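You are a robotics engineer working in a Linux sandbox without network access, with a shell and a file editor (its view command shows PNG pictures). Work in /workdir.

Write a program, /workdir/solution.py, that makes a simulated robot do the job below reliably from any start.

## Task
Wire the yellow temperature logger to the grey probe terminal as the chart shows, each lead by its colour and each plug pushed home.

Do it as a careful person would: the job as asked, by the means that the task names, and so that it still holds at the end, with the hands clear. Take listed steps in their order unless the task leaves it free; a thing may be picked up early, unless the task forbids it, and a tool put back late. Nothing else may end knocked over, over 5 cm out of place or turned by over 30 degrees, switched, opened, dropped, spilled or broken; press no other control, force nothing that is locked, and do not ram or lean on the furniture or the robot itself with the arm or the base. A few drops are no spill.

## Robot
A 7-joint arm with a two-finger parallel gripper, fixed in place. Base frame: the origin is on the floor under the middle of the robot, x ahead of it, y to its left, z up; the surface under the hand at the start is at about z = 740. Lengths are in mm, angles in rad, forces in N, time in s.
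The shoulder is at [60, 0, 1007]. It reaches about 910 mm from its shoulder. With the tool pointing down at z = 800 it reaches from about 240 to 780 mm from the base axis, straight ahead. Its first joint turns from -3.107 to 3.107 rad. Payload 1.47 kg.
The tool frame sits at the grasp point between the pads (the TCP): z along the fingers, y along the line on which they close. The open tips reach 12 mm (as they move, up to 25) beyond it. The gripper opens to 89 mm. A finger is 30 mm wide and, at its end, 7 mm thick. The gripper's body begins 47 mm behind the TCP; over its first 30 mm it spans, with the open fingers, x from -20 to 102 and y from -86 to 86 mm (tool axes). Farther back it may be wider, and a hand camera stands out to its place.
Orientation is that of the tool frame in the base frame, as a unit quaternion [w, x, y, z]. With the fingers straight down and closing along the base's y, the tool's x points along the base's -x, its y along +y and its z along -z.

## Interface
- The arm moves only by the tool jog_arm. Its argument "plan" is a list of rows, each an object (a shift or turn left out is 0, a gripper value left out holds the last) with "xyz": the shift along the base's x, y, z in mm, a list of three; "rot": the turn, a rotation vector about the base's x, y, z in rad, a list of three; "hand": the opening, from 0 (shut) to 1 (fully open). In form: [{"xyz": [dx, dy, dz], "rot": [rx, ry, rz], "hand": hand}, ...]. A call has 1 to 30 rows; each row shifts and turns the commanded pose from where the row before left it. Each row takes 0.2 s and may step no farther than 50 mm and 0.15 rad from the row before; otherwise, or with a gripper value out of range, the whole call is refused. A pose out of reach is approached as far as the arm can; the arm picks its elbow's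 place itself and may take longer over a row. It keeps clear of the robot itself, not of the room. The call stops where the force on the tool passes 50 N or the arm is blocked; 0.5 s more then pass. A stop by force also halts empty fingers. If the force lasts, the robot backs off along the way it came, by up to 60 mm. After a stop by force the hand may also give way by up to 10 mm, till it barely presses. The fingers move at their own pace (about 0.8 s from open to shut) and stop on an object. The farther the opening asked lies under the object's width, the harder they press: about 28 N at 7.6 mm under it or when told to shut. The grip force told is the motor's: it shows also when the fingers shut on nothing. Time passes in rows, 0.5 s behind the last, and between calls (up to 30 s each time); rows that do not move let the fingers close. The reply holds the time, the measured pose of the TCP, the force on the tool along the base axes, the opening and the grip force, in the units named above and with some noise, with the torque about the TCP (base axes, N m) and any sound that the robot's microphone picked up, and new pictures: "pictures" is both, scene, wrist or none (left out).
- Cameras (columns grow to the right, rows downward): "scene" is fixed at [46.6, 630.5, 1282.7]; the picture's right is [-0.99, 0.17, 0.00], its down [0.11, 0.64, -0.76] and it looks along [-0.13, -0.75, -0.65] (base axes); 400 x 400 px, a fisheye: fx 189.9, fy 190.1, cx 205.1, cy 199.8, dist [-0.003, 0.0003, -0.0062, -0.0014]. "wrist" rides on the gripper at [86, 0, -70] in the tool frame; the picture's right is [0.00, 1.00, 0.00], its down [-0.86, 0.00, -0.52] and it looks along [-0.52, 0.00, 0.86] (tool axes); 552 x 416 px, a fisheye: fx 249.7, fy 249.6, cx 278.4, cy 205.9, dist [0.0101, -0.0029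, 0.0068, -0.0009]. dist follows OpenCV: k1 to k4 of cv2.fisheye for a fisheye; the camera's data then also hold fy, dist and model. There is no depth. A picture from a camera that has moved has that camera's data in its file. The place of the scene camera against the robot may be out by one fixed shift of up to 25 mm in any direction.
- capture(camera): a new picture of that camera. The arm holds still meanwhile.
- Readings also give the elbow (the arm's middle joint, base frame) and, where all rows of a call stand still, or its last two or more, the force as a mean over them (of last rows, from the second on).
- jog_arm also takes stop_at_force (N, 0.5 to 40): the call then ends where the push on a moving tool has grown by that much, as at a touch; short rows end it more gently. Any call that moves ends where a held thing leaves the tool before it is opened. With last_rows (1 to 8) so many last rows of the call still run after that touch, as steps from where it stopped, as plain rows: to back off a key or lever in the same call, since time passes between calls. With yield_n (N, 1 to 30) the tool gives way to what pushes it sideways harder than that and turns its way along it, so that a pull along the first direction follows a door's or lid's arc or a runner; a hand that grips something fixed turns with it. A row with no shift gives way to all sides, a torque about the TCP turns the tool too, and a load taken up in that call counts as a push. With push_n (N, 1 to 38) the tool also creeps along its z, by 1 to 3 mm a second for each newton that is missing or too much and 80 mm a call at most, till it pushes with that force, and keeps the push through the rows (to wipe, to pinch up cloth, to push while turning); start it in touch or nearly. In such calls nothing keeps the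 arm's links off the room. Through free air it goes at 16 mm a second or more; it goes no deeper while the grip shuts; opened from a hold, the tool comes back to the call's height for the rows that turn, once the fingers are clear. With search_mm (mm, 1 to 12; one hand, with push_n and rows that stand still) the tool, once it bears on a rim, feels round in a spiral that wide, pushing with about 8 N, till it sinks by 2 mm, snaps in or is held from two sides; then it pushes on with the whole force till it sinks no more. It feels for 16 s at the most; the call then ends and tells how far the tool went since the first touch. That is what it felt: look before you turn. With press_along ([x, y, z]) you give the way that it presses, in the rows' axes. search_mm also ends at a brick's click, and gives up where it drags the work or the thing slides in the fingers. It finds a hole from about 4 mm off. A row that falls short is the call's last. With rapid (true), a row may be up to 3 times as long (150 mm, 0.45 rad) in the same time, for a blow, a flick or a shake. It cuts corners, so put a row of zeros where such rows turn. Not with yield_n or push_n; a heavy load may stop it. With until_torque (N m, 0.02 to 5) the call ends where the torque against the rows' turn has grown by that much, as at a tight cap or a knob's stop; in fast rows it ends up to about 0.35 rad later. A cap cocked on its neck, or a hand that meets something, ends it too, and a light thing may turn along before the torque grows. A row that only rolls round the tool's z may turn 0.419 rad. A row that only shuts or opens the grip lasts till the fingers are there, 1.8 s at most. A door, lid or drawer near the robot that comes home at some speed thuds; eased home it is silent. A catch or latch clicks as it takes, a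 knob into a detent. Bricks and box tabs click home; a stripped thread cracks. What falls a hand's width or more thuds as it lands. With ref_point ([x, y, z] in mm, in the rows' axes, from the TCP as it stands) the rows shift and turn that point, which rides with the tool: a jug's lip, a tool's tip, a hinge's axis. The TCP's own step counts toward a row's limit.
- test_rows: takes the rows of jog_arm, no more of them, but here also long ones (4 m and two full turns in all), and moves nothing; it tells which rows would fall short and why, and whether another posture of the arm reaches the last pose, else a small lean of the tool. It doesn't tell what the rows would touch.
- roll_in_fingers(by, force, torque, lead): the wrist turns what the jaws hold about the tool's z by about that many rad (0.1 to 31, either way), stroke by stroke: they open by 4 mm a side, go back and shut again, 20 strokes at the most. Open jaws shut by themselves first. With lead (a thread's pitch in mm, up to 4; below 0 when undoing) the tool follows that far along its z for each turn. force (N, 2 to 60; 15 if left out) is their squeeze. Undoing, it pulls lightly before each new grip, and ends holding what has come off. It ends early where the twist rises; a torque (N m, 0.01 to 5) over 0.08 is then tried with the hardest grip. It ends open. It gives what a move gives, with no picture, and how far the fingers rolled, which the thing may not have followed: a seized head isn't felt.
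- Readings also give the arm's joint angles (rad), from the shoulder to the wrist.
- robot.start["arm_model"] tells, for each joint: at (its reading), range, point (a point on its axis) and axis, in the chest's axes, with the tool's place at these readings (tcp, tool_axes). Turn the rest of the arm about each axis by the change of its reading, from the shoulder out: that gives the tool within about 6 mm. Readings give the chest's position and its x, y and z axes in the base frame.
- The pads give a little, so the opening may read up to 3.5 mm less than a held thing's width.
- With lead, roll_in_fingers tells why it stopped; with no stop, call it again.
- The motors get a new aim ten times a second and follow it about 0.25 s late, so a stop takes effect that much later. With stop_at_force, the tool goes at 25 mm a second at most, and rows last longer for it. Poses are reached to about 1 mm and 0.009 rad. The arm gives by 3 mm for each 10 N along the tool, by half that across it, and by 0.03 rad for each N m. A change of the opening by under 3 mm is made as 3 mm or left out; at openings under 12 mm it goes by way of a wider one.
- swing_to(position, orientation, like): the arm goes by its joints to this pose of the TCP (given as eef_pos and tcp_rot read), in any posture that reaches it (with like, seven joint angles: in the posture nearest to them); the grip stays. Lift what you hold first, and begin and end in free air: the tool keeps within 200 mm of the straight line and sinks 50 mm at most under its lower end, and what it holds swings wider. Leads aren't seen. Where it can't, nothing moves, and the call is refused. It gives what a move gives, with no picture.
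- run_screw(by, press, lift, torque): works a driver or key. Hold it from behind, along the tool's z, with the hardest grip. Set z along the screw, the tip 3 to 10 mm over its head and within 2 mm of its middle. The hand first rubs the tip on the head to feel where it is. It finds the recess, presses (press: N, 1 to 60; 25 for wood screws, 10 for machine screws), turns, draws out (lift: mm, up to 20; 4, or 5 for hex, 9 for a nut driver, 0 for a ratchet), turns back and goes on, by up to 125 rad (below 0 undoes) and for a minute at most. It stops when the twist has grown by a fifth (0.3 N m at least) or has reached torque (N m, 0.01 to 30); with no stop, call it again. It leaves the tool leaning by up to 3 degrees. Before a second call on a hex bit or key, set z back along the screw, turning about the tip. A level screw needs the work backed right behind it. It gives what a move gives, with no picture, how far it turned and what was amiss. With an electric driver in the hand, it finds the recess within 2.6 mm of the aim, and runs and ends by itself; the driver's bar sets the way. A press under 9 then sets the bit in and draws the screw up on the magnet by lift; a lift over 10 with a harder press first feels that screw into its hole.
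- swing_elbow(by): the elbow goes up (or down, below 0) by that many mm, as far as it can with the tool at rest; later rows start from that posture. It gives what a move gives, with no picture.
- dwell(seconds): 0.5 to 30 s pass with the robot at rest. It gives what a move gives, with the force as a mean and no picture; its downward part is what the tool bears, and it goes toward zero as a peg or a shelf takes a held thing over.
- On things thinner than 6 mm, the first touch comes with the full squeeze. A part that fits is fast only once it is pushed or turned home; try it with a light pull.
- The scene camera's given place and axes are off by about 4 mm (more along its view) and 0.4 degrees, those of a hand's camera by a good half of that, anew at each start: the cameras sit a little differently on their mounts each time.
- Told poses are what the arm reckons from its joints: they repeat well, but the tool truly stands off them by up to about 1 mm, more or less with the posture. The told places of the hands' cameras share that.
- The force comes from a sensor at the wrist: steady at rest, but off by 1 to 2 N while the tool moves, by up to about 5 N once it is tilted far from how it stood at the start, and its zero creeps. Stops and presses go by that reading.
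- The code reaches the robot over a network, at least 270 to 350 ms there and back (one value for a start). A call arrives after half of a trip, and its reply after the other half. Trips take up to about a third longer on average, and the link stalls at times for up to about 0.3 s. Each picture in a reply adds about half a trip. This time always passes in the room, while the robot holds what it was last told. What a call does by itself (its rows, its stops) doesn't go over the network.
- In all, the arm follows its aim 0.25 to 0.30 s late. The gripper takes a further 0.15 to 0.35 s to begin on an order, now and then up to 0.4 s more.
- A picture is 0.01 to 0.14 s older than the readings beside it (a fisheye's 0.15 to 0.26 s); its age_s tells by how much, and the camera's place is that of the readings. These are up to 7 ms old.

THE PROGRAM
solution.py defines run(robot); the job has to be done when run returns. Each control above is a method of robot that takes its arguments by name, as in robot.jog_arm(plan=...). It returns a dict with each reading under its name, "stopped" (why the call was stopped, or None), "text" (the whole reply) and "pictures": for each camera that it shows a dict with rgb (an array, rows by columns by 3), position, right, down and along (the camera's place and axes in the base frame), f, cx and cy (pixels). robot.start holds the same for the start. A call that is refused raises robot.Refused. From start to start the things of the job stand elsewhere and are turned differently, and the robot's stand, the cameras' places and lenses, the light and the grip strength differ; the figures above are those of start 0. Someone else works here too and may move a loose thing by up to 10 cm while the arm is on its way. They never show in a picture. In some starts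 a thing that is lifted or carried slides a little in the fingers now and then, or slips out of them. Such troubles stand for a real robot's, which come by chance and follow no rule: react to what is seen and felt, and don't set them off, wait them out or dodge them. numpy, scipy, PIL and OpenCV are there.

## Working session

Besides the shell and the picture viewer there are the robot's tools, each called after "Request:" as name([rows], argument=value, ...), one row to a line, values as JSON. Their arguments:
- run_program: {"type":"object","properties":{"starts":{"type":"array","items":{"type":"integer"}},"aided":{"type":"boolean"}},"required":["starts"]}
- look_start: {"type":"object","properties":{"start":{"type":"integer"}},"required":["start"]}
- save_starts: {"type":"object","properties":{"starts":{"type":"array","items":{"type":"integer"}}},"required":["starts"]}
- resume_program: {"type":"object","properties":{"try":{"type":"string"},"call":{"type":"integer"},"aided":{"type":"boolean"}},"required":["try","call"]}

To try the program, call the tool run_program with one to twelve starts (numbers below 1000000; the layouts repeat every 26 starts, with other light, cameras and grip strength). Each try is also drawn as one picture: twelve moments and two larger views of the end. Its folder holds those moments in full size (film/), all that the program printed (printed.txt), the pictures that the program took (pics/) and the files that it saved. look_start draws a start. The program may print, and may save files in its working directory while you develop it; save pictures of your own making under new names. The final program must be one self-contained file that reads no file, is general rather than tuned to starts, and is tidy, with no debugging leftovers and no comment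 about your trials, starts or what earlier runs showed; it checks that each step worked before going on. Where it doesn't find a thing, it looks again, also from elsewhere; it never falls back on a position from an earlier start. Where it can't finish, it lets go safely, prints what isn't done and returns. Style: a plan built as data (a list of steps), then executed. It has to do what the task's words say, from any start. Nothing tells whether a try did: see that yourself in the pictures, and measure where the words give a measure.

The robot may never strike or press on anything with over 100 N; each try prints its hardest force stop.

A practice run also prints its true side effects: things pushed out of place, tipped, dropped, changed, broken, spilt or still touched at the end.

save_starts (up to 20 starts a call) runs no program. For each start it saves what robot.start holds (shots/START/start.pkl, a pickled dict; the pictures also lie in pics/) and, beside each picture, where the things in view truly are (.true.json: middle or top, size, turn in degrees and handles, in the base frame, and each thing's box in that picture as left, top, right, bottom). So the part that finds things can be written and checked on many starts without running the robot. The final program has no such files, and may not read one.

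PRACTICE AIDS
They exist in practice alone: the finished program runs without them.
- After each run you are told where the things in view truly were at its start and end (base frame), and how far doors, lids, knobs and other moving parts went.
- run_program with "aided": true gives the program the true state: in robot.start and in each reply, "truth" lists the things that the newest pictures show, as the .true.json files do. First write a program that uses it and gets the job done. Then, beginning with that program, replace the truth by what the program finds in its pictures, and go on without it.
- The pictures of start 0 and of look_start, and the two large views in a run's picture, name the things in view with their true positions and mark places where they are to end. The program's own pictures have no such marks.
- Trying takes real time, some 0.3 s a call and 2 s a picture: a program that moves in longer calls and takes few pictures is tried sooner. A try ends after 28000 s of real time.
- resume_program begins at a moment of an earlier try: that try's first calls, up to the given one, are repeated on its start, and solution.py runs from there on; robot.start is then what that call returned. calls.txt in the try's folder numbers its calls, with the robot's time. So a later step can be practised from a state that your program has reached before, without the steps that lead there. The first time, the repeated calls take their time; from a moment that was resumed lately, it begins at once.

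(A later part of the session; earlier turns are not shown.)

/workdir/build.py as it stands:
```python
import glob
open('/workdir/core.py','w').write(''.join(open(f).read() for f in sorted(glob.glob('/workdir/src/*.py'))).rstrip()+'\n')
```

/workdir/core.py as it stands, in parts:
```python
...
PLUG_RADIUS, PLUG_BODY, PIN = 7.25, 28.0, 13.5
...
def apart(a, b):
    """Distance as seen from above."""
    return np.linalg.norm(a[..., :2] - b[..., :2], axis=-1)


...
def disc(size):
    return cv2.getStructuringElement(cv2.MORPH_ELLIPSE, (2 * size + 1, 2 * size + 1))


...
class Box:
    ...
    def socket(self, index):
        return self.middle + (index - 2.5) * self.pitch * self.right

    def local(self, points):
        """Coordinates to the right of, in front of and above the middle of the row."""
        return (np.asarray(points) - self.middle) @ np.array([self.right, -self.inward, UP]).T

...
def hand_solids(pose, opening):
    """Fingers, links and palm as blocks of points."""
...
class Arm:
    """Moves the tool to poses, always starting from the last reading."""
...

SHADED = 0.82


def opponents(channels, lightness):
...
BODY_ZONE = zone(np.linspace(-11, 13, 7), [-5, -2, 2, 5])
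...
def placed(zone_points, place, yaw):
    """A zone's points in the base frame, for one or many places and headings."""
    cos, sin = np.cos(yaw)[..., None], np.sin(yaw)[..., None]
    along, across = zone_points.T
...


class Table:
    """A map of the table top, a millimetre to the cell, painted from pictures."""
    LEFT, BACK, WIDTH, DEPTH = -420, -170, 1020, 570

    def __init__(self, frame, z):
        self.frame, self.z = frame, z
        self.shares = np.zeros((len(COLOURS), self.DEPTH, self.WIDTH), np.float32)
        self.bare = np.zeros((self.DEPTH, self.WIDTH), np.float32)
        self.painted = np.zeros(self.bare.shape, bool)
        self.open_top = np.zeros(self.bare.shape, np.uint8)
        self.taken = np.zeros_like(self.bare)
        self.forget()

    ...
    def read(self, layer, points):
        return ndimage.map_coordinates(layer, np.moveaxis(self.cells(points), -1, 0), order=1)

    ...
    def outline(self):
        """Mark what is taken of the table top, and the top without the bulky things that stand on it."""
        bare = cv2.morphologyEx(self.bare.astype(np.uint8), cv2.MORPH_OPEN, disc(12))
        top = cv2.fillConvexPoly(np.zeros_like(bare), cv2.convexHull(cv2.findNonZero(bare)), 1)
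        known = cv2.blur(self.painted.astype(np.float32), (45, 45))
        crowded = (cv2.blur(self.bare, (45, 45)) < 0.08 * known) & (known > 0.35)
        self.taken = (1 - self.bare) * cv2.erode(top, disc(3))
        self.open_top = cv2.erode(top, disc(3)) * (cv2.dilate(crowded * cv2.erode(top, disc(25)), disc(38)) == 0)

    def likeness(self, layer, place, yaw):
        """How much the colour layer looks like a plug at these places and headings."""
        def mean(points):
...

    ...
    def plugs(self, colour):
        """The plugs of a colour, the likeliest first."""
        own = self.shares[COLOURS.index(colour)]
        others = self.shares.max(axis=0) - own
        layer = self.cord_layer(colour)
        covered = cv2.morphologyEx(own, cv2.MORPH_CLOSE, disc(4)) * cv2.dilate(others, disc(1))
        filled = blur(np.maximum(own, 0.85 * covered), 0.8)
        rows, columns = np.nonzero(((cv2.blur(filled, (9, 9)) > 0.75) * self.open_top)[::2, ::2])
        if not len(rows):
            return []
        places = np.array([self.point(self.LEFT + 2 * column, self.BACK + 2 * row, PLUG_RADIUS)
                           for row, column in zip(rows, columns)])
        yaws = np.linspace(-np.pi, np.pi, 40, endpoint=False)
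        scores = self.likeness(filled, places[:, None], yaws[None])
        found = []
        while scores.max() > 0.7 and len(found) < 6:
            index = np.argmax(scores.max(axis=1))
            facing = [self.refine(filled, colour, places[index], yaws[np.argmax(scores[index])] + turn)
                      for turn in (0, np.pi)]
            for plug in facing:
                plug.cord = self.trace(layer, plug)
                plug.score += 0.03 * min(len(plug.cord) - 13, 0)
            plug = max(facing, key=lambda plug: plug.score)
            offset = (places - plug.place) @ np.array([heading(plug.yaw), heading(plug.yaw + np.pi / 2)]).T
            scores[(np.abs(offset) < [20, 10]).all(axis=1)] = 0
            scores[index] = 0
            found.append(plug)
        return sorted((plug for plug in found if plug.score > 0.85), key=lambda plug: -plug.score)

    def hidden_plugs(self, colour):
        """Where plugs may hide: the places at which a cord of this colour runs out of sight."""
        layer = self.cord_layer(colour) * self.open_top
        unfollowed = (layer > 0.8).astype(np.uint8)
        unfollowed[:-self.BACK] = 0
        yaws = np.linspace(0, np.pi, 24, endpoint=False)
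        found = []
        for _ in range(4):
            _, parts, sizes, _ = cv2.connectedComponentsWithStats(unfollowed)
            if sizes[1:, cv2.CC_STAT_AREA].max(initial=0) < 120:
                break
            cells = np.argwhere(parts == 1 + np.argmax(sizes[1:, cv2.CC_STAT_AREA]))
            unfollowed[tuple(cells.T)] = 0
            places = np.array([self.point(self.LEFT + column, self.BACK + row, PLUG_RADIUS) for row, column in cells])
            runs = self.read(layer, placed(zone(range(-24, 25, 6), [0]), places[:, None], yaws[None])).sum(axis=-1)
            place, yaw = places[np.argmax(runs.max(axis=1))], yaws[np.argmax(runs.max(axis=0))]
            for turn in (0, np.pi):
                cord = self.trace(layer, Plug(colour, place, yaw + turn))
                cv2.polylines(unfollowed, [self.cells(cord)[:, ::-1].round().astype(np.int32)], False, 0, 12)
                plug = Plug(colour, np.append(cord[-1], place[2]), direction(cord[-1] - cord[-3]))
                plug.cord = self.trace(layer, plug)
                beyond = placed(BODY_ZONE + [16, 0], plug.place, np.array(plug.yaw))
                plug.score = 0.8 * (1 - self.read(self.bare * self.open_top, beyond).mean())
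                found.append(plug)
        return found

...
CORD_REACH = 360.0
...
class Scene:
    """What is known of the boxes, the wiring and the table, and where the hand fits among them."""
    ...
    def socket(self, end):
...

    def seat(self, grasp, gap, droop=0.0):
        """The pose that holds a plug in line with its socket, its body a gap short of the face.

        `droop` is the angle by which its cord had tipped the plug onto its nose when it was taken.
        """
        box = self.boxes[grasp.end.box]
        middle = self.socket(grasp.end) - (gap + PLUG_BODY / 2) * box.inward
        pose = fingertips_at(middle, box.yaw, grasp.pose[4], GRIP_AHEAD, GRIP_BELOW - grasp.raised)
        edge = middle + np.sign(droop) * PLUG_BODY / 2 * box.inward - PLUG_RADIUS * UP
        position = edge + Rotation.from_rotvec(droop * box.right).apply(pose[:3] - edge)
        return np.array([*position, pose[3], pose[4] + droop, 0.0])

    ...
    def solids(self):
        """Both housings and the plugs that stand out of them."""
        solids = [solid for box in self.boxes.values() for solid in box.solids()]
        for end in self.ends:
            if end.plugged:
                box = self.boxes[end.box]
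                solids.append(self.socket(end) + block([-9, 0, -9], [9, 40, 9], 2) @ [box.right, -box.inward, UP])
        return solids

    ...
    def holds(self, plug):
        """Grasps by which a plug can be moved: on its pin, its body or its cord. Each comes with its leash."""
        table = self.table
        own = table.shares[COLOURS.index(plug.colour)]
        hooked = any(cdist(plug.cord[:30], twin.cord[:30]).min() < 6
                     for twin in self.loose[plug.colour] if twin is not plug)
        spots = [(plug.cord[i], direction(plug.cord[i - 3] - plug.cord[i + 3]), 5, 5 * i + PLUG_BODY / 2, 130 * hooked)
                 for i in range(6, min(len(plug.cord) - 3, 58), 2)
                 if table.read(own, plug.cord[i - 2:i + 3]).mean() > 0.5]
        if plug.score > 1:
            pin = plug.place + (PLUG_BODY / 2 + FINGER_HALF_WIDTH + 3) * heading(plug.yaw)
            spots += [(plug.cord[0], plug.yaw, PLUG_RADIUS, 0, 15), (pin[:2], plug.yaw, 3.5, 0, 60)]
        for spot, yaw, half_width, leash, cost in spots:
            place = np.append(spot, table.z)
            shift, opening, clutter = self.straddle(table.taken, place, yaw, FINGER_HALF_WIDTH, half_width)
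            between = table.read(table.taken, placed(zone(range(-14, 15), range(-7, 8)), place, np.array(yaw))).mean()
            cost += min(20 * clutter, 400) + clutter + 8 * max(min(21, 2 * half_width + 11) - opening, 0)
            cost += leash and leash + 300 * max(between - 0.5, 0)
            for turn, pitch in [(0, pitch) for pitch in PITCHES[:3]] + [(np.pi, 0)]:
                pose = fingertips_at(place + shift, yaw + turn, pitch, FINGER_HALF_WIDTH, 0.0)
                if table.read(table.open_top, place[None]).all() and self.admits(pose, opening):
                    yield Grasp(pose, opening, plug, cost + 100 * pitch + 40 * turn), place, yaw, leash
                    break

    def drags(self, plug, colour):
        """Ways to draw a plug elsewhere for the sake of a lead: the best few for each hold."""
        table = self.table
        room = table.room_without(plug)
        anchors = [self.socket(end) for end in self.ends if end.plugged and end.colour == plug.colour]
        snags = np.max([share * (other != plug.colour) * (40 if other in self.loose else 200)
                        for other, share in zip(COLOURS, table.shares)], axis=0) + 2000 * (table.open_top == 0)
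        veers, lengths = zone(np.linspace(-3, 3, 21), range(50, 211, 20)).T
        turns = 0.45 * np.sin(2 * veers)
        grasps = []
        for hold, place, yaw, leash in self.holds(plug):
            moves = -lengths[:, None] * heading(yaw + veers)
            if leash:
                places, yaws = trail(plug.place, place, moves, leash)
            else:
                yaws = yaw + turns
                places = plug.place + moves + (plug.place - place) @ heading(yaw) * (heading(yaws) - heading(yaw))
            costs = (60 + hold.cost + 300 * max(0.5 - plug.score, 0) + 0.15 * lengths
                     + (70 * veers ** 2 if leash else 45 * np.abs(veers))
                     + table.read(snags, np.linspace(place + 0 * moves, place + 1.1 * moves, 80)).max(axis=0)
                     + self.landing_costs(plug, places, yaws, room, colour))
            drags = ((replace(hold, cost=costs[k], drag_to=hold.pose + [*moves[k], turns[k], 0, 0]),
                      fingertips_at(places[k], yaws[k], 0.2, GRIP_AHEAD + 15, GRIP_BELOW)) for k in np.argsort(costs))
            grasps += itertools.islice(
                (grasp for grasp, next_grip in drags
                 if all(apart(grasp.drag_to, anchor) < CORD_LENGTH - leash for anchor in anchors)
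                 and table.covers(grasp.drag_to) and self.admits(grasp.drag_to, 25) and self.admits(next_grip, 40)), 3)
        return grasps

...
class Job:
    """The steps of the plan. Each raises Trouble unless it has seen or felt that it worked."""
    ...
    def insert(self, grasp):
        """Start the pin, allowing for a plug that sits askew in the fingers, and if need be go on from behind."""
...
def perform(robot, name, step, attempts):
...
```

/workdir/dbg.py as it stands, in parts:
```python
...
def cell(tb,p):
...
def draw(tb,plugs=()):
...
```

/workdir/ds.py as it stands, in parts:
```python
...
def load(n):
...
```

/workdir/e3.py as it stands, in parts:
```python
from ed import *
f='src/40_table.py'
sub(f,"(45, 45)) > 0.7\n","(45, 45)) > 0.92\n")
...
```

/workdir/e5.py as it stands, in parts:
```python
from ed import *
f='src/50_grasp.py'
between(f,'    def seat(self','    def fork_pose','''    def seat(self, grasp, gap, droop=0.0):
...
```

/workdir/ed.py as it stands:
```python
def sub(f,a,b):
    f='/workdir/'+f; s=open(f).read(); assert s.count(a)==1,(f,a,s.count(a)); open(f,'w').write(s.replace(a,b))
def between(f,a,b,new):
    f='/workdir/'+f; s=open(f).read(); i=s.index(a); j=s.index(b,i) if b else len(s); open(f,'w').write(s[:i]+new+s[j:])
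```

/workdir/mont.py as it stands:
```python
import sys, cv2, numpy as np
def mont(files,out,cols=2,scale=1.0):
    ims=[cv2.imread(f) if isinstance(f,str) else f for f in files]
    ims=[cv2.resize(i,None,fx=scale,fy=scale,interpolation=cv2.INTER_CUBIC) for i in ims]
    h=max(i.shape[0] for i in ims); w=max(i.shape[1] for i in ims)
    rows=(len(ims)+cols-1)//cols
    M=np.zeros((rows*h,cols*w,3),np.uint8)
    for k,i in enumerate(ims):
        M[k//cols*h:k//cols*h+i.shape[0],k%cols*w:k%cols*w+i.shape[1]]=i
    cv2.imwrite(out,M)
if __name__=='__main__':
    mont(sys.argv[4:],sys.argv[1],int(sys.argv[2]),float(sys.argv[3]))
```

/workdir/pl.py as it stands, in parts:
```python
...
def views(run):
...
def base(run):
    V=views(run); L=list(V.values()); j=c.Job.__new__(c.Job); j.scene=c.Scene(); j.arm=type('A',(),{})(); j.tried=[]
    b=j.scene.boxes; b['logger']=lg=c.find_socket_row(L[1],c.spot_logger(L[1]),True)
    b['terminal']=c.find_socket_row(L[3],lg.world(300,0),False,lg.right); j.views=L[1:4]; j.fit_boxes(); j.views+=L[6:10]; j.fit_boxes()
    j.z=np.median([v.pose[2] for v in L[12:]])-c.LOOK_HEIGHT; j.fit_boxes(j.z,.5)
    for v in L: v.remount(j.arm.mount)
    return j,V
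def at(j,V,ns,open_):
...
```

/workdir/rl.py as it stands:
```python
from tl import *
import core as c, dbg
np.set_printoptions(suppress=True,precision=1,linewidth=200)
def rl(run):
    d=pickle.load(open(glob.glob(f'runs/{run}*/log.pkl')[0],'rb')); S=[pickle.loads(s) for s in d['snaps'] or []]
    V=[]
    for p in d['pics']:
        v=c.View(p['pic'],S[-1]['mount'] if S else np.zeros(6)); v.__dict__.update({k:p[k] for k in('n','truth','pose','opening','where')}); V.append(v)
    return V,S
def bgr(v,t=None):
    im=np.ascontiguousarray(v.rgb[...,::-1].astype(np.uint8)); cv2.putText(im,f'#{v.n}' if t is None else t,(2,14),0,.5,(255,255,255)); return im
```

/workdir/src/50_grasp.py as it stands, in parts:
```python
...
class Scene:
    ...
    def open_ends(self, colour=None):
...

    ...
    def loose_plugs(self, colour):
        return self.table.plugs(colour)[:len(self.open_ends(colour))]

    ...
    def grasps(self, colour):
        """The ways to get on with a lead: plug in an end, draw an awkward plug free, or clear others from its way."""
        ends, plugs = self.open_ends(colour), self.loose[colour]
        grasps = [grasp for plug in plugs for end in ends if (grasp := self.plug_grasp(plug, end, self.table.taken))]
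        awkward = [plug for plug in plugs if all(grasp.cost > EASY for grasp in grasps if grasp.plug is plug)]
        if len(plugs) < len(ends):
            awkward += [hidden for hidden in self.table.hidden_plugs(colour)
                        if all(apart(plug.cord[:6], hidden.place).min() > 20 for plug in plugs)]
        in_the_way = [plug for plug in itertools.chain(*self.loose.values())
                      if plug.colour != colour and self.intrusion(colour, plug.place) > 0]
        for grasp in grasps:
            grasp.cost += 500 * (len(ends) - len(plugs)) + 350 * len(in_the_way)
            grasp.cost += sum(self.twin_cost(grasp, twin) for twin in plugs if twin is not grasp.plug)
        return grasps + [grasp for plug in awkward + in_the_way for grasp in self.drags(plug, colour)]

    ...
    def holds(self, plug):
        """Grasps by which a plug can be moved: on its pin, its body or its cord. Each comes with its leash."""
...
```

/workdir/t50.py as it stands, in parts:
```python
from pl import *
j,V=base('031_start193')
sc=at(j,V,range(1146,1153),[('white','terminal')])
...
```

View /workdir/v/a.png

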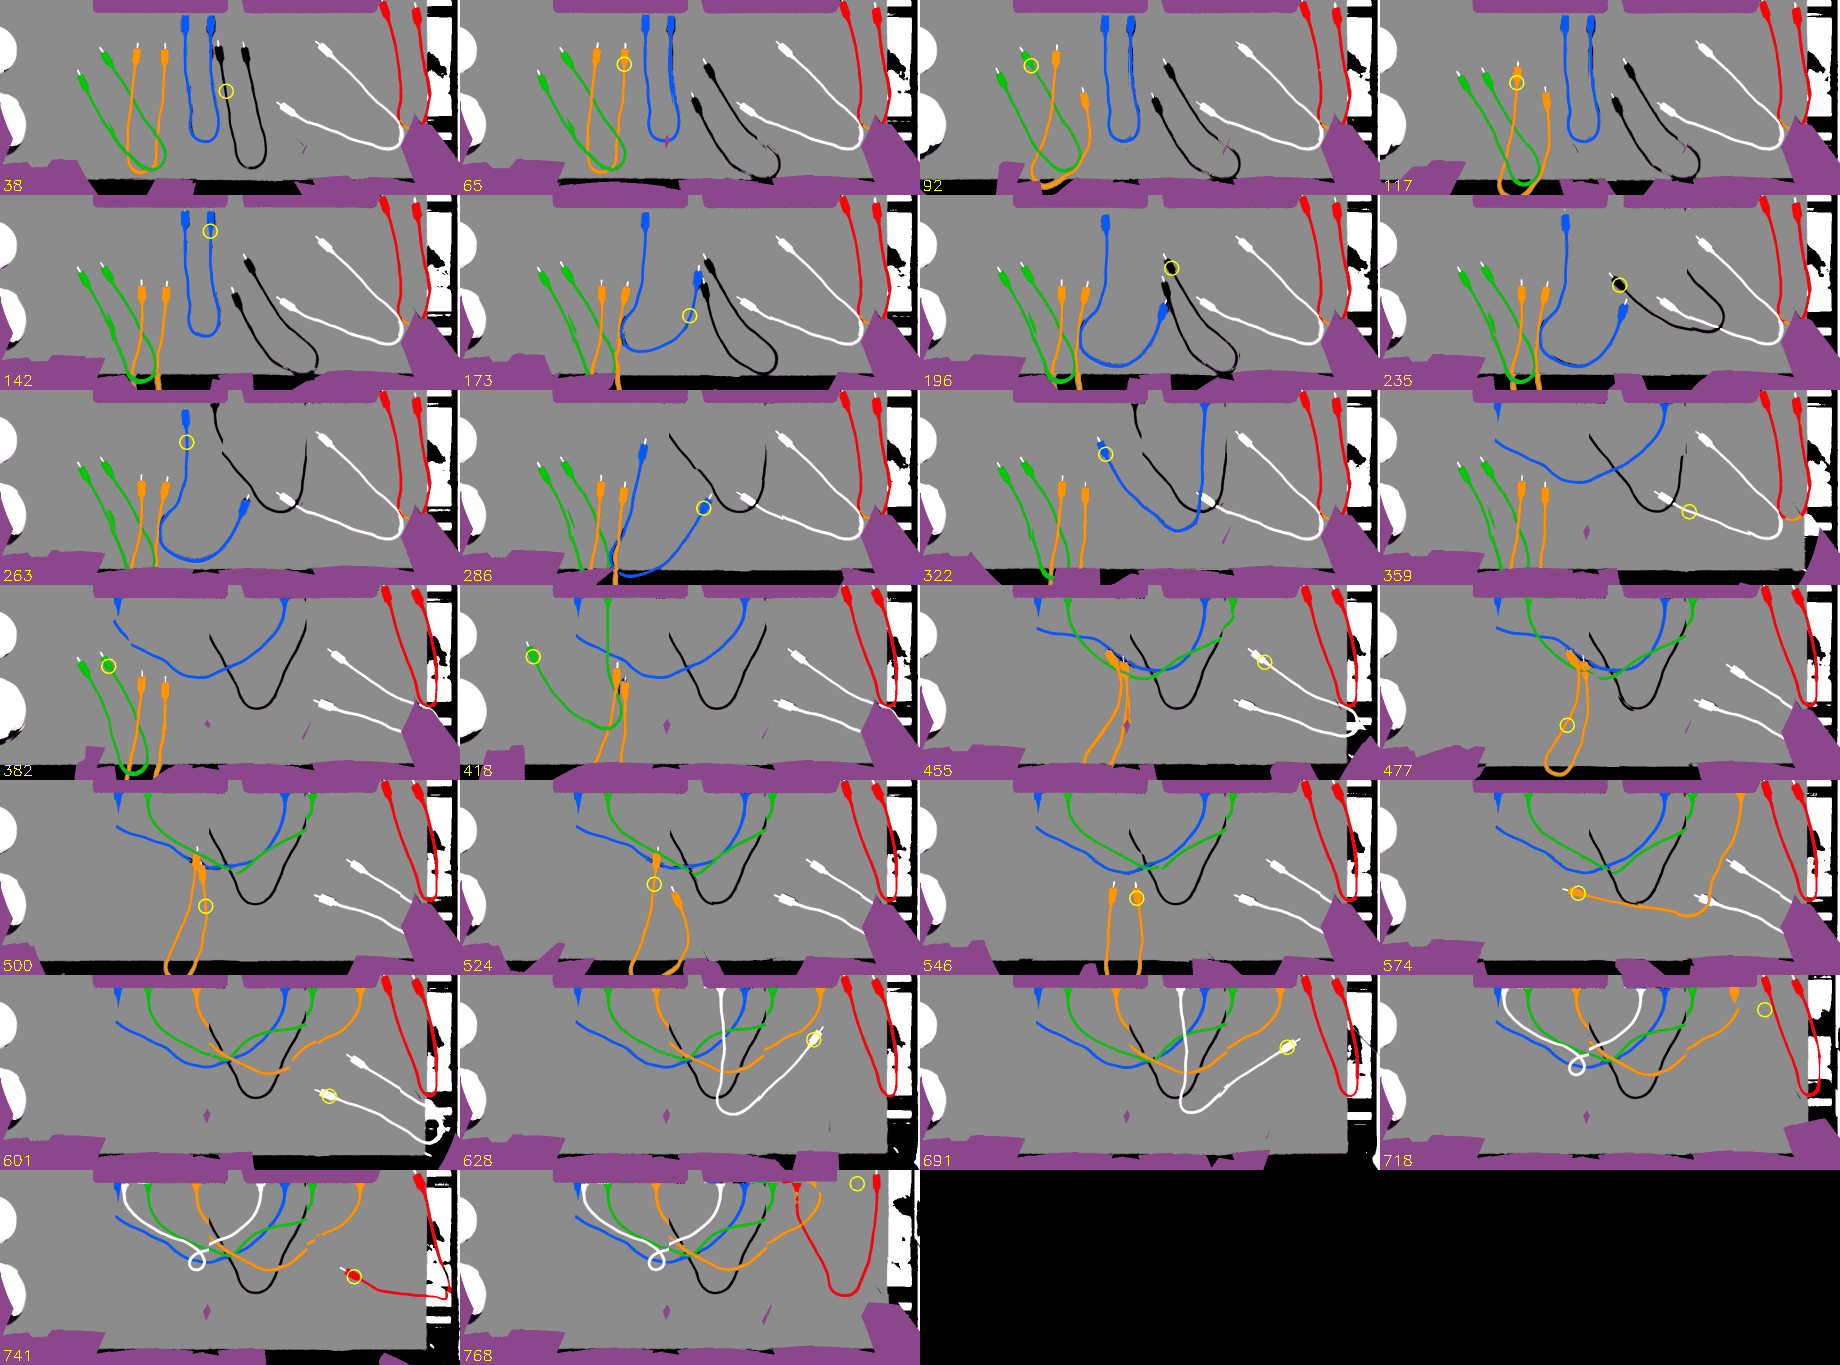

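```bash
cd /workdir && python3 - <<'E'
from ed import sub
sub('src/50_grasp.py','''        return self.table.plugs(colour)[:len(self.open_ends(colour))]''','''        """The likeliest plugs of a lead. One that shows badly counts only if a good length of cord goes with it."""
        plugs = [plug for plug in self.table.plugs(colour) if plug.score > 1 or len(plug.cord) > 15]
        return plugs[:len(self.open_ends(colour))]''')
sub('src/50_grasp.py','''        if len(plugs) < len(ends):
''','''        if sum(any(self.holds(plug)) for plug in plugs) < len(ends):
''')
E
python3 build.py; cat > t53.py <<'E'
from pl import *
j,V=base('031_start193'); N=list(V)
W=('white','terminal'); ims=[]
for n,op in ((518,[W,'green','blue','black']),(564,[W,'green','blue','black']),(666,[W,'blue','black']),(1150,[W])):
    i=N.index(n); ns=[k for k in N[i-2:i+3] if V[k].pose[2]>j.z+120 and abs(k-n)<8]
    sc=at(j,V,ns,op)
    print(n,[(sc.table.frame.local(p.place)[:2],round(p.score,2),len(p.cord)) for p in sc.table.plugs('white')])
    H=sc.table.hidden_plugs('white')
    im=dbg.draw(sc.table,sc.loose['white']+H)
    G=sorted(sc.grasps('white'),key=lambda g:g.cost); print([round(g.cost) for g in G[:8]])
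    for g in G[:1]:
        for q in c.hand_solids(g.pose,g.opening)[:2]: cv2.polylines(im,[cv2.convexHull(np.array([dbg.cell(sc.table,p) for p in q],np.int32))],True,(0,255,255),1)
        if g.drag_to is not None: cv2.arrowedLine(im,dbg.cell(sc.table,g.pose[:3]),dbg.cell(sc.table,g.drag_to[:3]),(0,255,255),1)
    ims.append(cv2.resize(im[180:480,350:780],None,fx=1.6,fy=1.6))
cv2.imwrite('v/a.png',np.vstack([np.hstack(ims[:2]),np.hstack(ims[2:])]))
E
python3 t53.py
```

```text
518 [(array([144.8,  99.5]), 1.07, 10), (array([-380.2,  -22.4]), 0.94, 10), (array([-356.8,  -59.5]), 0.91, 9), (array([-363.1,  -17.9]), 0.87, 13)]
[441, 685, 689, 758, 900, 916, 918, 932]
564 [(array([210.6, 202.4]), 1.31, 22), (array([-356.5,  -60.4]), 0.91, 9), (array([-344.2,  -40.5]), 0.88, 15)]
[441, 444, 447, 644, 650, 652, 656, 660]
666 [(array([186.2, 202.4]), 1.14, 7), (array([-355.9,  -59.2]), 0.92, 9), (array([-360.1,  -18.5]), 0.88, 17), (array([-344. ,  -38.8]), 0.87, 15), (array([-392.6,  -59.9]), 0.86, 36)]
[1134, 1136, 1139, 1296, 1299, 1304]
1150 [(array([-379.5,  -22.1]), 0.94, 10), (array([-356.1,  -59.1]), 0.9, 9)]
[938, 941, 942, 943, 945, 948, 1102, 1105]
```

View /workdir/v/a.png

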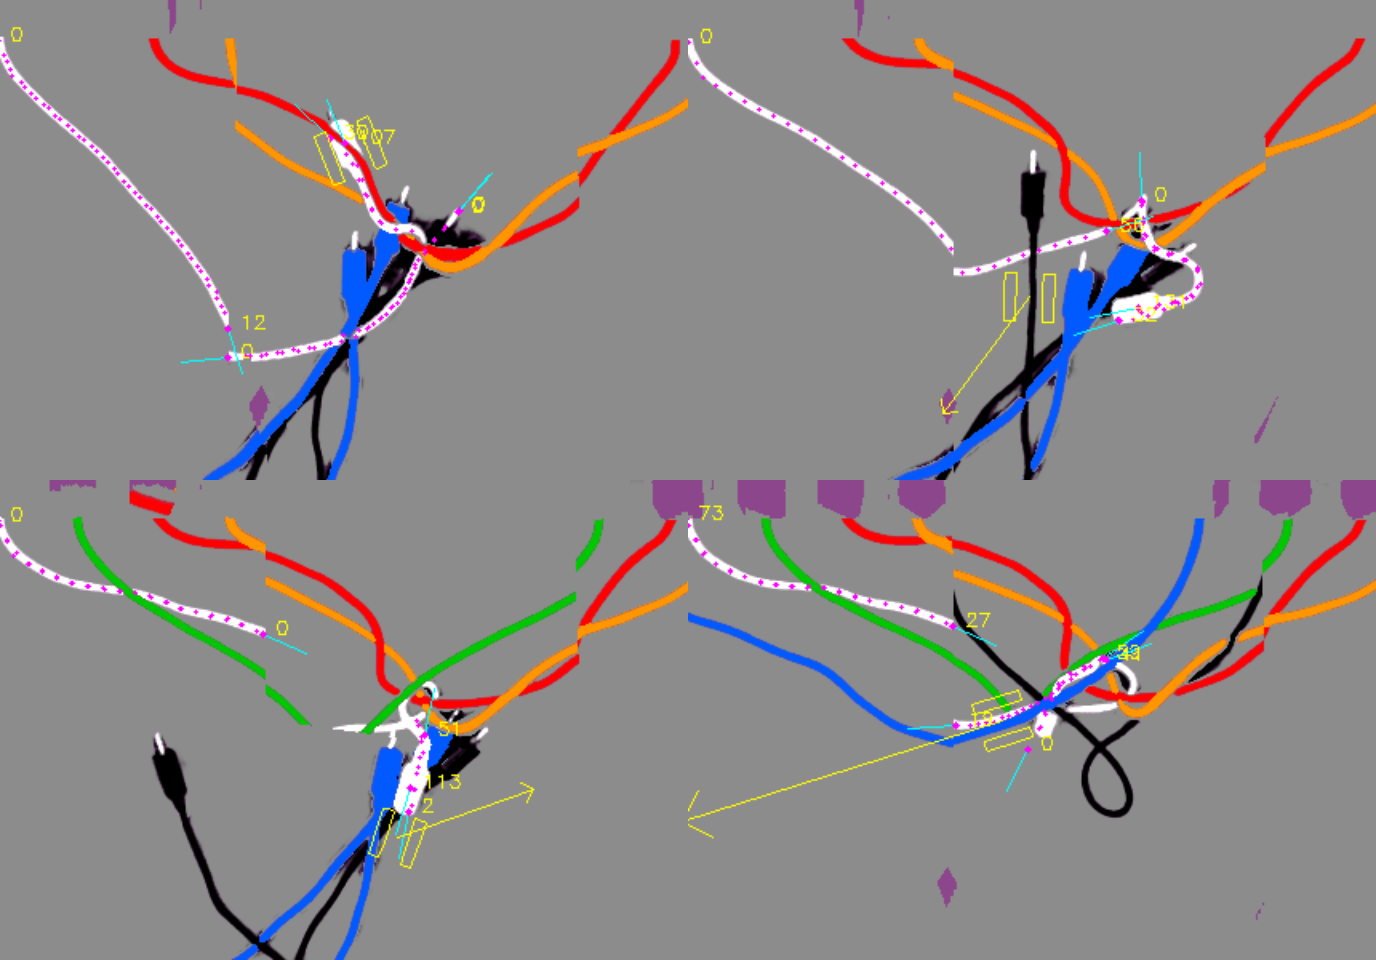

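```bash
cd /workdir && cat t21.py | head -30; cat > t54.py <<'E'
from pl import *
import sys,pickle
ims=[];keep=[]
for d in sorted(glob.glob('runs/030_*')+glob.glob('runs/031_*')+glob.glob('runs/027_start17[25]')):
    run=os.path.basename(d)
    try: j,V=base(run)
    except Exception as e: print(run,'skip',e); continue
    N=list(V); sc=at(j,V,N[6:10],c.COLOURS); tb=sc.table
    P=[p for k in c.COLOURS for p in tb.plugs(k)[2:]]
    print(run,'leftmost',round(min(tb.frame.local(p.place)[0] for p in sum(sc.loose.values(),[]))),'rearmost',round(min(tb.frame.local(p.place)[1] for p in sum(sc.loose.values(),[]))),[(p.colour[:3],*tb.frame.local(p.place)[:2].astype(int).tolist(),round(p.score,2),len(p.cord)) for p in P][:4])
    im=dbg.draw(tb,P); im[tb.open_top==0]=im[tb.open_top==0]*.5+[0,0,60]; im=im[:,:300].copy(); cv2.putText(im,run[-3:],(200,20),0,.7,(0,255,255),2); ims.append(cv2.resize(im,None,fx=.7,fy=.7,interpolation=cv2.INTER_AREA)); keep.append((run,sc))
while len(ims)%9: ims.append(ims[0]*0)
cv2.imwrite('v/a.png',np.vstack([np.hstack(ims[i:i+9]) for i in range(0,len(ims),9)]))
E
python3 t54.py
```

```text
from rl import *
from mont import mont
import sys
def cases(runs,want):
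    for run in runs:
        V,S=rl(run)
        for k,s in enumerate(S):
            if want(s): yield run,k,s,V[s['npics']-1]
def scene(s,views):
    sc=c.Scene(); sc.boxes=s['boxes']; sc.ends=s['ends']; sc.table=c.Table(s['frame'],s['z'])
    for v in views: sc.table.paint(v,c.hand_solids(v.pose,v.opening)+sc.solids())
    return sc
if __name__=='__main__':
  ims=[]
  for run,k,s,v in cases([f'020_start{i}' for i in range(130,142)],lambda s:s['grasp'].end is None):
    sc=scene(s,[v]); p=s['grasp'].plug
    g=c.grid(p.place,c.heading(p.yaw-np.pi/2),-c.heading(p.yaw),np.arange(-40,40,.7),np.arange(-60,75,.7))
    a=np.ascontiguousarray(v.sample(g)[...,::-1].astype(np.uint8)); d=dbg.draw(sc.table); b=np.stack([sc.table.read(d[...,i],g) for i in range(3)],-1)
    cv2.putText(a,f'{run[-3:]}/{k} c{sc.straddle(p.place,p.yaw,c.GRIP_AHEAD,c.PLUG_RADIUS)[2]:.0f}',(2,12),0,.4,(255,255,255)); ims.append(np.hstack([a,b]))
  print(len(ims)); mont(ims,'v/a.png',8)
027_start172 leftmost -234 rearmost 38 []
027_start175 leftmost -259 rearmost -42 []
030_start176 leftmost -217 rearmost 42 [('bla', 89, 200, 0.91, 31)]
030_start177 leftmost -89 rearmost 5 []
030_start178 leftmost -195 rearmost 65 [('whi', -344, -39, 0.88, 15), ('whi', -360, -17, 0.87, 13), ('whi', -356, -58, 0.87, 8)]
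030_start179 leftmost -185 rearmost -36 []
030_start180 leftmost -188 rearmost -17 [('whi', -401, -58, 0.87, 38)]
030_start181 leftmost -263 rearmost -50 [('whi', 292, 220, 0.93, 70)]
030_start182 leftmost 40 rearmost 44 [('whi', 326, -164, 0.87, 69), ('bla', 538, -120, 0.96, 56), ('bla', 545, 76, 0.88, 42)]
030_start183 leftmost -35 rearmost 34 [('whi', 398, -164, 0.92, 82), ('bla', 150, 278, 0.85, 36)]
030_start184 leftmost -130 rearmost -16 [('whi', 298, 211, 0.86, 72)]
030_start185 leftmost -114 rearmost 35 []
030_start186 leftmost -244 rearmost -15 [('bla', 298, 214, 0.93, 28)]
030_start187 leftmost -160 rearmost -6 []
031_start188 leftmost -134 rearmost 26 [('whi', -374, 93, 0.87, 83)]
031_start189 leftmost -258 rearmost -54 [('whi', 266, 331, 0.86, 37)]
031_start190 leftmost -229 rearmost 10 []
031_start191 leftmost -166 rearmost 16 []
031_start192 leftmost -249 rearmost 10 []
031_start193 leftmost -209 rearmost 29 [('whi', -355, -60, 0.9, 9), ('whi', -343, -42, 0.88, 15)]
031_start194 leftmost -209 rearmost 26 [('whi', 284, 217, 0.9, 22), ('red', 293, 245, 0.85, 32)]
031_start195 leftmost -75 rearmost 39 [('whi', -342, -37, 0.85, 16)]
031_start196 leftmost -154 rearmost -2 [('gre', -97, 239, 0.96, 56)]
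031_start197 leftmost -194 rearmost -55 []
031_start198 leftmost -233 rearmost 38 []
031_start199 leftmost -219 rearmost -50 [('ora', -93, 275, 0.86, 56)]
```

View /workdir/v/a.png

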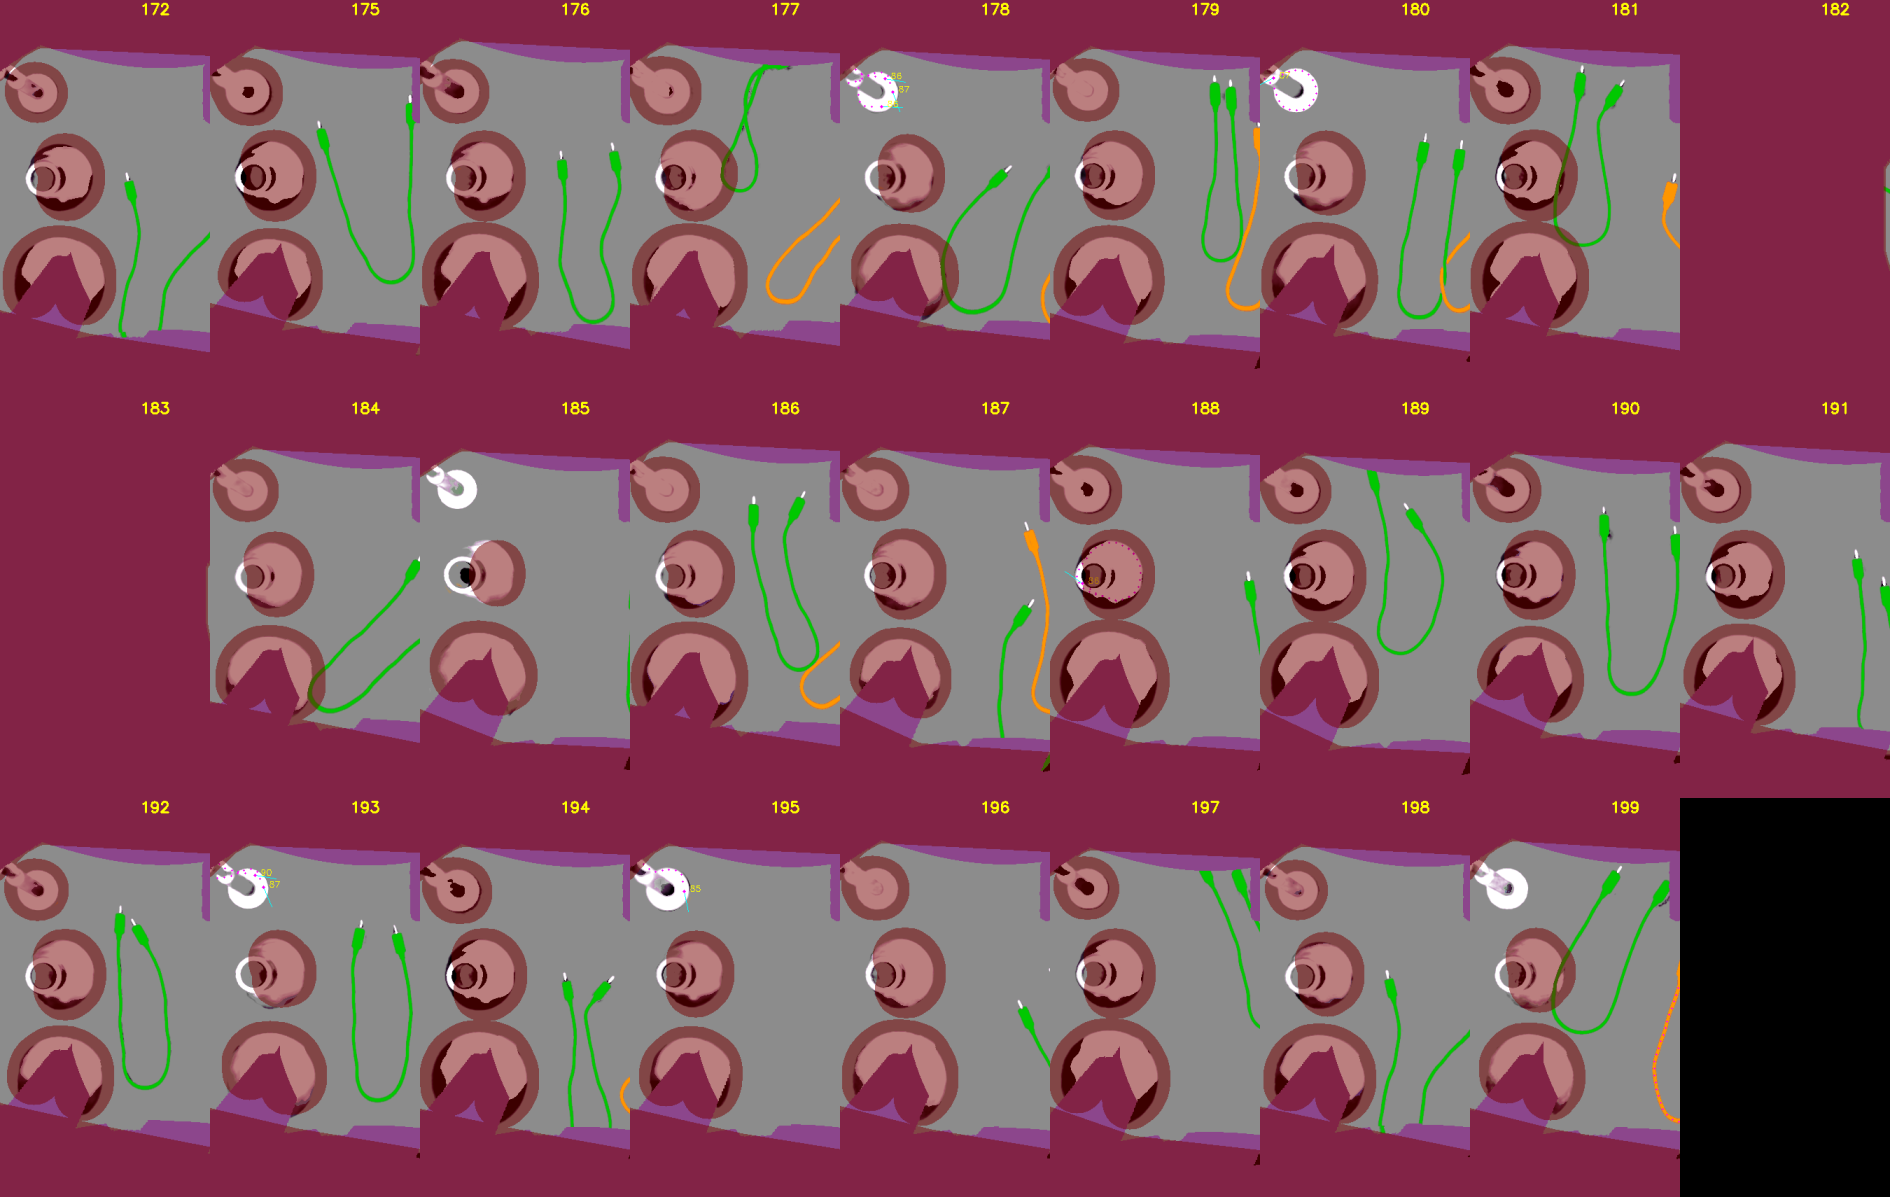

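```bash
cd /workdir && python3 - <<'E'
from ed import sub
sub('src/50_grasp.py','''        """The likeliest plugs of a lead. One that shows badly counts only if a good length of cord goes with it."""
        plugs = [plug for plug in self.table.plugs(colour) if plug.score > 1 or len(plug.cord) > 15]
        return plugs[:len(self.open_ends(colour))]''','''        return self.table.plugs(colour)[:len(self.open_ends(colour))]''')
sub('src/50_grasp.py','''        if sum(any(self.holds(plug)) for plug in plugs) < len(ends):
            awkward += [hidden for hidden in self.table.hidden_plugs(colour)
                        if all(apart(plug.cord[:6], hidden.place).min() > 20 for plug in plugs)]
''','''        if sum(plug.score > 1 and any(self.holds(plug)) for plug in plugs) < len(ends):
            awkward += [hidden for hidden in self.table.hidden_plugs(colour)
                        if all(apart(plug.cord[:6], hidden.place).min() > 20 for plug in plugs)
                        and all(apart(anchor, hidden.place) > 60 for anchor in self.anchors(colour))]
''')
sub('src/50_grasp.py','''    def seat(self, grasp, gap, droop=0.0):''','''    def anchors(self, colour):
        """The sockets in which a lead already sits."""
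        return [self.socket(end) for end in self.ends if end.plugged and end.colour == colour]

    def seat(self, grasp, gap, droop=0.0):''')
sub('src/50_grasp.py','''        anchors = [self.socket(end) for end in self.ends if end.plugged and end.colour == plug.colour]
''','')
sub('src/50_grasp.py','for anchor in anchors)','for anchor in self.anchors(plug.colour))')
sub('src/50_grasp.py','''        for end in self.ends:
            if end.plugged and end.colour == grasp.plug.colour:
                costs += 3 * np.maximum(np.linalg.norm(spots - self.socket(end), axis=1) - CORD_REACH, 0)
''','''        for anchor in self.anchors(grasp.plug.colour):
            costs += 3 * np.maximum(apart(spots, anchor) - CORD_REACH, 0)
''')
sub('src/50_grasp.py','''(pin[:2], plug.yaw, 3.5, 0, 60)]
''','''(pin[:2], plug.yaw, 3.5, 0, 60)]
        else:
            spots.append((plug.place[:2], plug.yaw, PLUG_RADIUS, 0, 120))
''')
sub('src/40_table.py','''        """Where plugs may hide: the places at which a cord of this colour runs out of sight."""''','''        """Where plugs may hide: the places at which a cord of this colour runs out of sight or ends in a stub."""''')
sub('src/40_table.py','''                beyond = placed(BODY_ZONE + [16, 0], plug.place, np.array(plug.yaw))
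                plug.score = 0.8 * (1 - self.read(self.bare * self.open_top, beyond).mean())
''','''                behind, beyond = (placed(BODY_ZONE + [ahead, 0], plug.place, np.array(plug.yaw)) for ahead in (-16, 16))
                covered = 1 - self.read(self.bare * self.open_top, beyond).mean()
                plug.score = 0.8 * max(covered, self.read(layer, behind[np.abs(BODY_ZONE[:, 1]) > 4]).mean())
''')
sub('src/40_table.py','''    LEFT, BACK, WIDTH, DEPTH = -420, -170, 1020, 570
''','''    LEFT, BACK, WIDTH, DEPTH = -420, -170, 1020, 570
    FRINGE = 110  # The strip at the left that is seen too aslant to tell leads from things that stand there.
''')
sub('src/40_table.py','''disc(38)) == 0)
''','''disc(38)) == 0)
        self.open_top[:, :self.FRINGE] = 0
''')
E
python3 build.py; awk 'length>120' core.py; sed -i "s/for n,op in (.*/for n,op in ((589,[W,'green','blue','black']),(743,[W,'blue','black']),(666,[W,'blue','black']),(1150,[W])):/; s/i=N.index(n); ns=.*/i=int(np.argmin(np.abs(np.array(N)-n))); ns=[k for k in N[i-3:i+5] if V[k].pose[2]>j.z+120 and -8<k-n<11]; print(ns)/" t53.py; python3 t53.py
```

```text
[584, 586, 588, 590, 592]
589 [(array([185.3, 209.7]), 0.99, 10)]
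[1230, 1230, 1234, 1273, 1284, 1302]
[741, 743, 745, 747, 749, 752]
743 [(array([180.2, 200.8]), 1.0, 7)]
[984, 1000, 1003, 1005, 1008, 1024, 1026, 1037]
[662, 664, 666, 668, 670]
666 [(array([186.2, 202.4]), 1.14, 7)]
[1134, 1136, 1139, 1296, 1299, 1304]
[1144, 1146, 1148, 1150, 1152, 1154, 1156, 1158]
1150 []
[974, 977, 981, 984, 988, 990, 1013, 1017]
```

View /workdir/v/a.png

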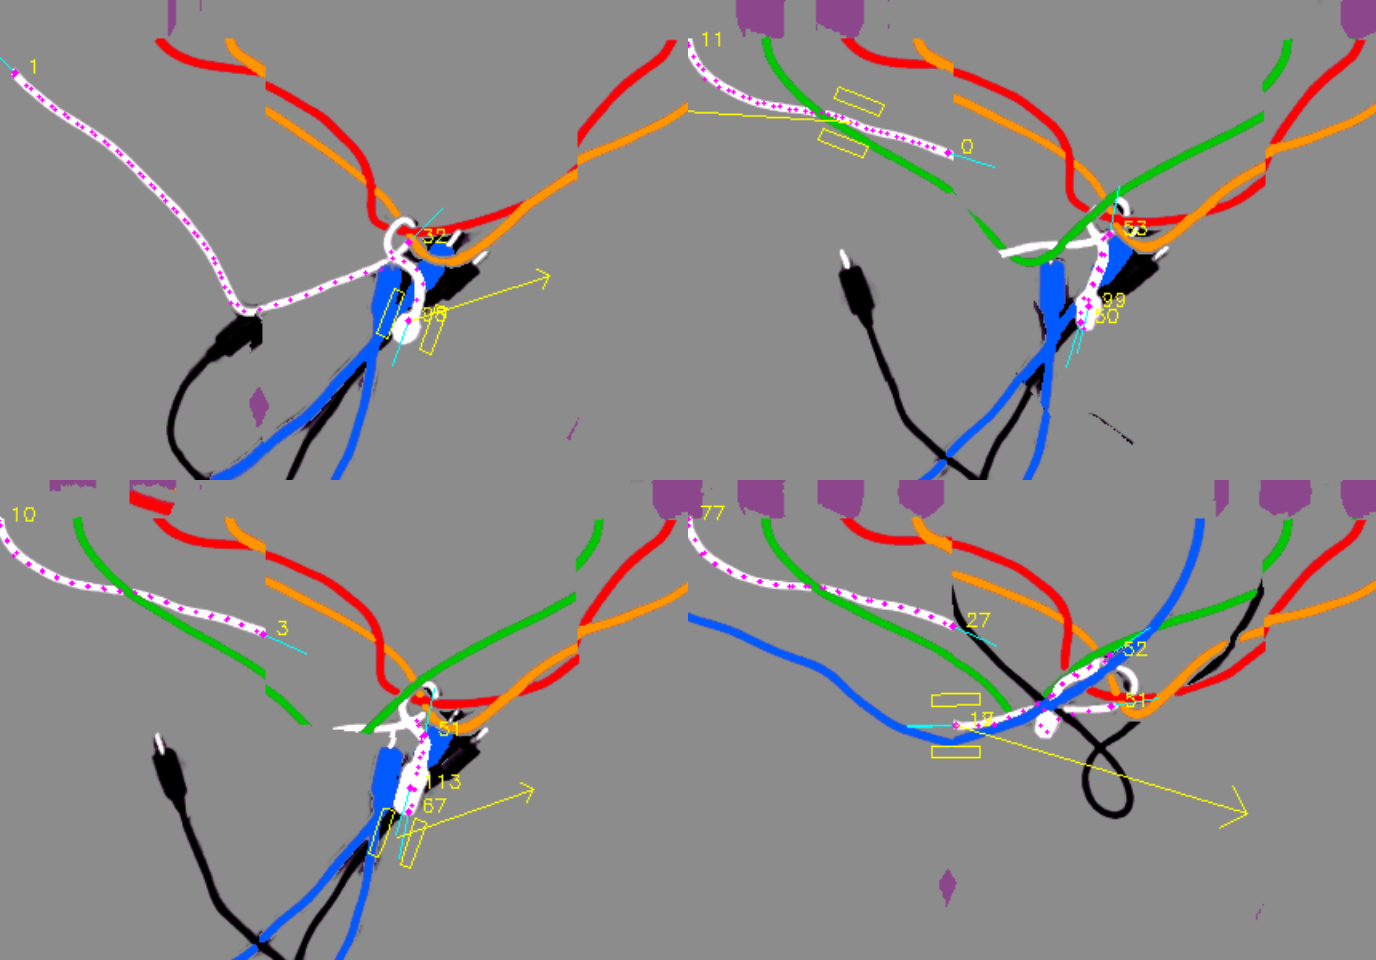

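```bash
cd /workdir && python3 - <<'E'
from ed import sub
sub('src/50_grasp.py','''        else:
            spots.append((plug.place[:2], plug.yaw, PLUG_RADIUS, 0, 120))
''','''        elif plug.score > FAINT:
            spots.append((plug.place[:2], plug.yaw, PLUG_RADIUS, 0, 120))
''')
sub('src/50_grasp.py','        if plug.score > 1:\n','        if plug.score > PLAIN:\n')
sub('src/50_grasp.py','''sum(plug.score > 1 and any''','''sum(plug.score > PLAIN and len(plug.cord) > 13 and any''')
sub('src/40_table.py',''' runs out of sight or ends in a stub."""''',''' runs out of sight."""''')
sub('src/40_table.py','''                behind, beyond = (placed(BODY_ZONE + [ahead, 0], plug.place, np.array(plug.yaw)) for ahead in (-16, 16))
                covered = 1 - self.read(self.bare * self.open_top, beyond).mean()
                plug.score = 0.8 * max(covered, self.read(layer, behind[np.abs(BODY_ZONE[:, 1]) > 4]).mean())
''','''                beyond = placed(BODY_ZONE + [16, 0], plug.place, np.array(plug.yaw))
                plug.score = 0.8 * (1 - self.read(self.bare * self.open_top, beyond).mean())
''')
sub('src/40_table.py','SHADED = 0.82\n','SHADED = 0.82\nFAINT, PLAIN = 0.85, 1.0  # Scores from which a shape may be a plug, and from which it surely is one.\n')
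sub('src/40_table.py','plug.score > 0.85','plug.score > FAINT')
E
python3 build.py; awk 'length>120' core.py; python3 t53.py; cat res.py; python3 - <<'E'
from pl import *
N=list(views('031_start193'))[1:]
caps=[l.split() for l in open('runs/031_start193/calls.txt') if 'capture' in l]
print([(n,c[0],c[1]) for n,c in zip(N,caps) if 575<n<620])
E
```

```text
[584, 586, 588, 590, 592]
589 [(array([185.3, 209.7]), 0.99, 10)]
[1230, 1230, 1234, 1273, 1284, 1302]
[741, 743, 745, 747, 749, 752]
743 [(array([180.2, 200.8]), 1.0, 7)]
[987, 1003, 1006, 1008, 1011, 1026, 1045, 1048]
[662, 664, 666, 668, 670]
666 [(array([186.2, 202.4]), 1.14, 7)]
[1018, 1034, 1037, 1039, 1042, 1058, 1076, 1076]
[1144, 1146, 1148, 1150, 1152, 1154, 1156, 1158]
1150 []
[1195, 1201, 1204, 1285, 1319, 1322, 1388, 1393]
"""Resume helper: restores the state of a logged try and runs one step."""
import sys; sys.path.insert(0,'/workdir')
import dev, core as c, pickle, glob, numpy as np
def restore(robot,run,k):
    d=pickle.load(open(glob.glob(f'/workdir/runs/{run}*/log.pkl')[0],'rb')); s=pickle.loads(d['snaps'][k])
    j=c.Job.__new__(c.Job); j.arm=c.Arm(robot); j.arm.mount=s['mount']; j.scene=sc=c.Scene(); j.views=[]; j.tried=[]; dev.STATE['job']=j
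    sc.boxes,sc.ends,sc.table=s['boxes'],s['ends'],c.Table(s['frame'],s['z'])
    for p in d['pics'][s['npics']-5:s['npics']]: sc.table.paint(c.View(p['pic'],s['mount']),c.hand_solids(p['pose'],p['opening'])+sc.solids())
    sc.table.forget(); robot.last=robot.start
    return j,s['grasp']
def insert(run,k):
    def body(robot):
        j,g=restore(robot,run,k); j.insert(g); j.rise()
    return lambda robot: dev.run(robot,body)
def rest(run,k):
    def body(robot):
        j,g=restore(robot,run,k)
        for n in range(len(j.scene.open_ends())): c.perform(robot,'wire',j.wire_one_end,12)
        c.perform(robot,'inspect',j.inspect,5)
    return lambda robot: dev.run(robot,body)
[(584, '526', '1235.5'), (586, '528', '1238.2'), (588, '530', '1241.0'), (590, '532', '1243.5'), (592, '534', '1247.9'), (599, '541', '1272.4'), (610, '552', '1296.5'), (612, '554', '1299.0'), (615, '556', '1301.7'), (617, '558', '1305.1'), (619, '560', '1309.9')]
```

```bash
cd /workdir && cp solution.py sol_final_031.py && python3 - <<'E'
from pl import *
import pickle
j,V=base('031_start193'); sc=at(j,V,[584],[('white','terminal'),'green','blue','black'])
print(j.z,sc.boxes, j.arm.mount)
pickle.dump(dict(boxes=sc.boxes,ends=sc.ends,z=j.z,mount=j.arm.mount),open('st193.pkl','wb'))
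E
cat > solution.py <<'E'
import sys; sys.path.insert(0,'/workdir')
import dev, core as c, pickle
dev.MAXT=3600
def body(robot):
    s=pickle.load(open('/workdir/st193.pkl','rb'))
    j=c.Job.__new__(c.Job); j.arm=c.Arm(robot); j.arm.mount=s['mount']; j.scene=sc=c.Scene(); j.views=[]; j.tried=[]; dev.STATE['job']=j
    sc.boxes,sc.ends,sc.table=s['boxes'],s['ends'],c.Table(s['boxes']['logger'],s['z']); robot.last=robot.start
    for n in range(len(sc.open_ends())): c.perform(robot,'wire',j.wire_one_end,20)
    c.perform(robot,'inspect',j.inspect,5)
def run(robot): dev.run(robot,body)
E
```

```text
734.3628789622256 {'logger': Box(middle=array([718. , 197.8, 778. ]), yaw=np.float64(0.06708566355387066), pitch=np.float64(39.831818094437025)), 'terminal': Box(middle=array([ 738.1, -101.6,  778.2]), yaw=np.float64(0.06812944807731974), pitch=np.float64(39.80946889311339))} [ 2.2 -1.4 -2.  -0.  -0.  -0. ]
```

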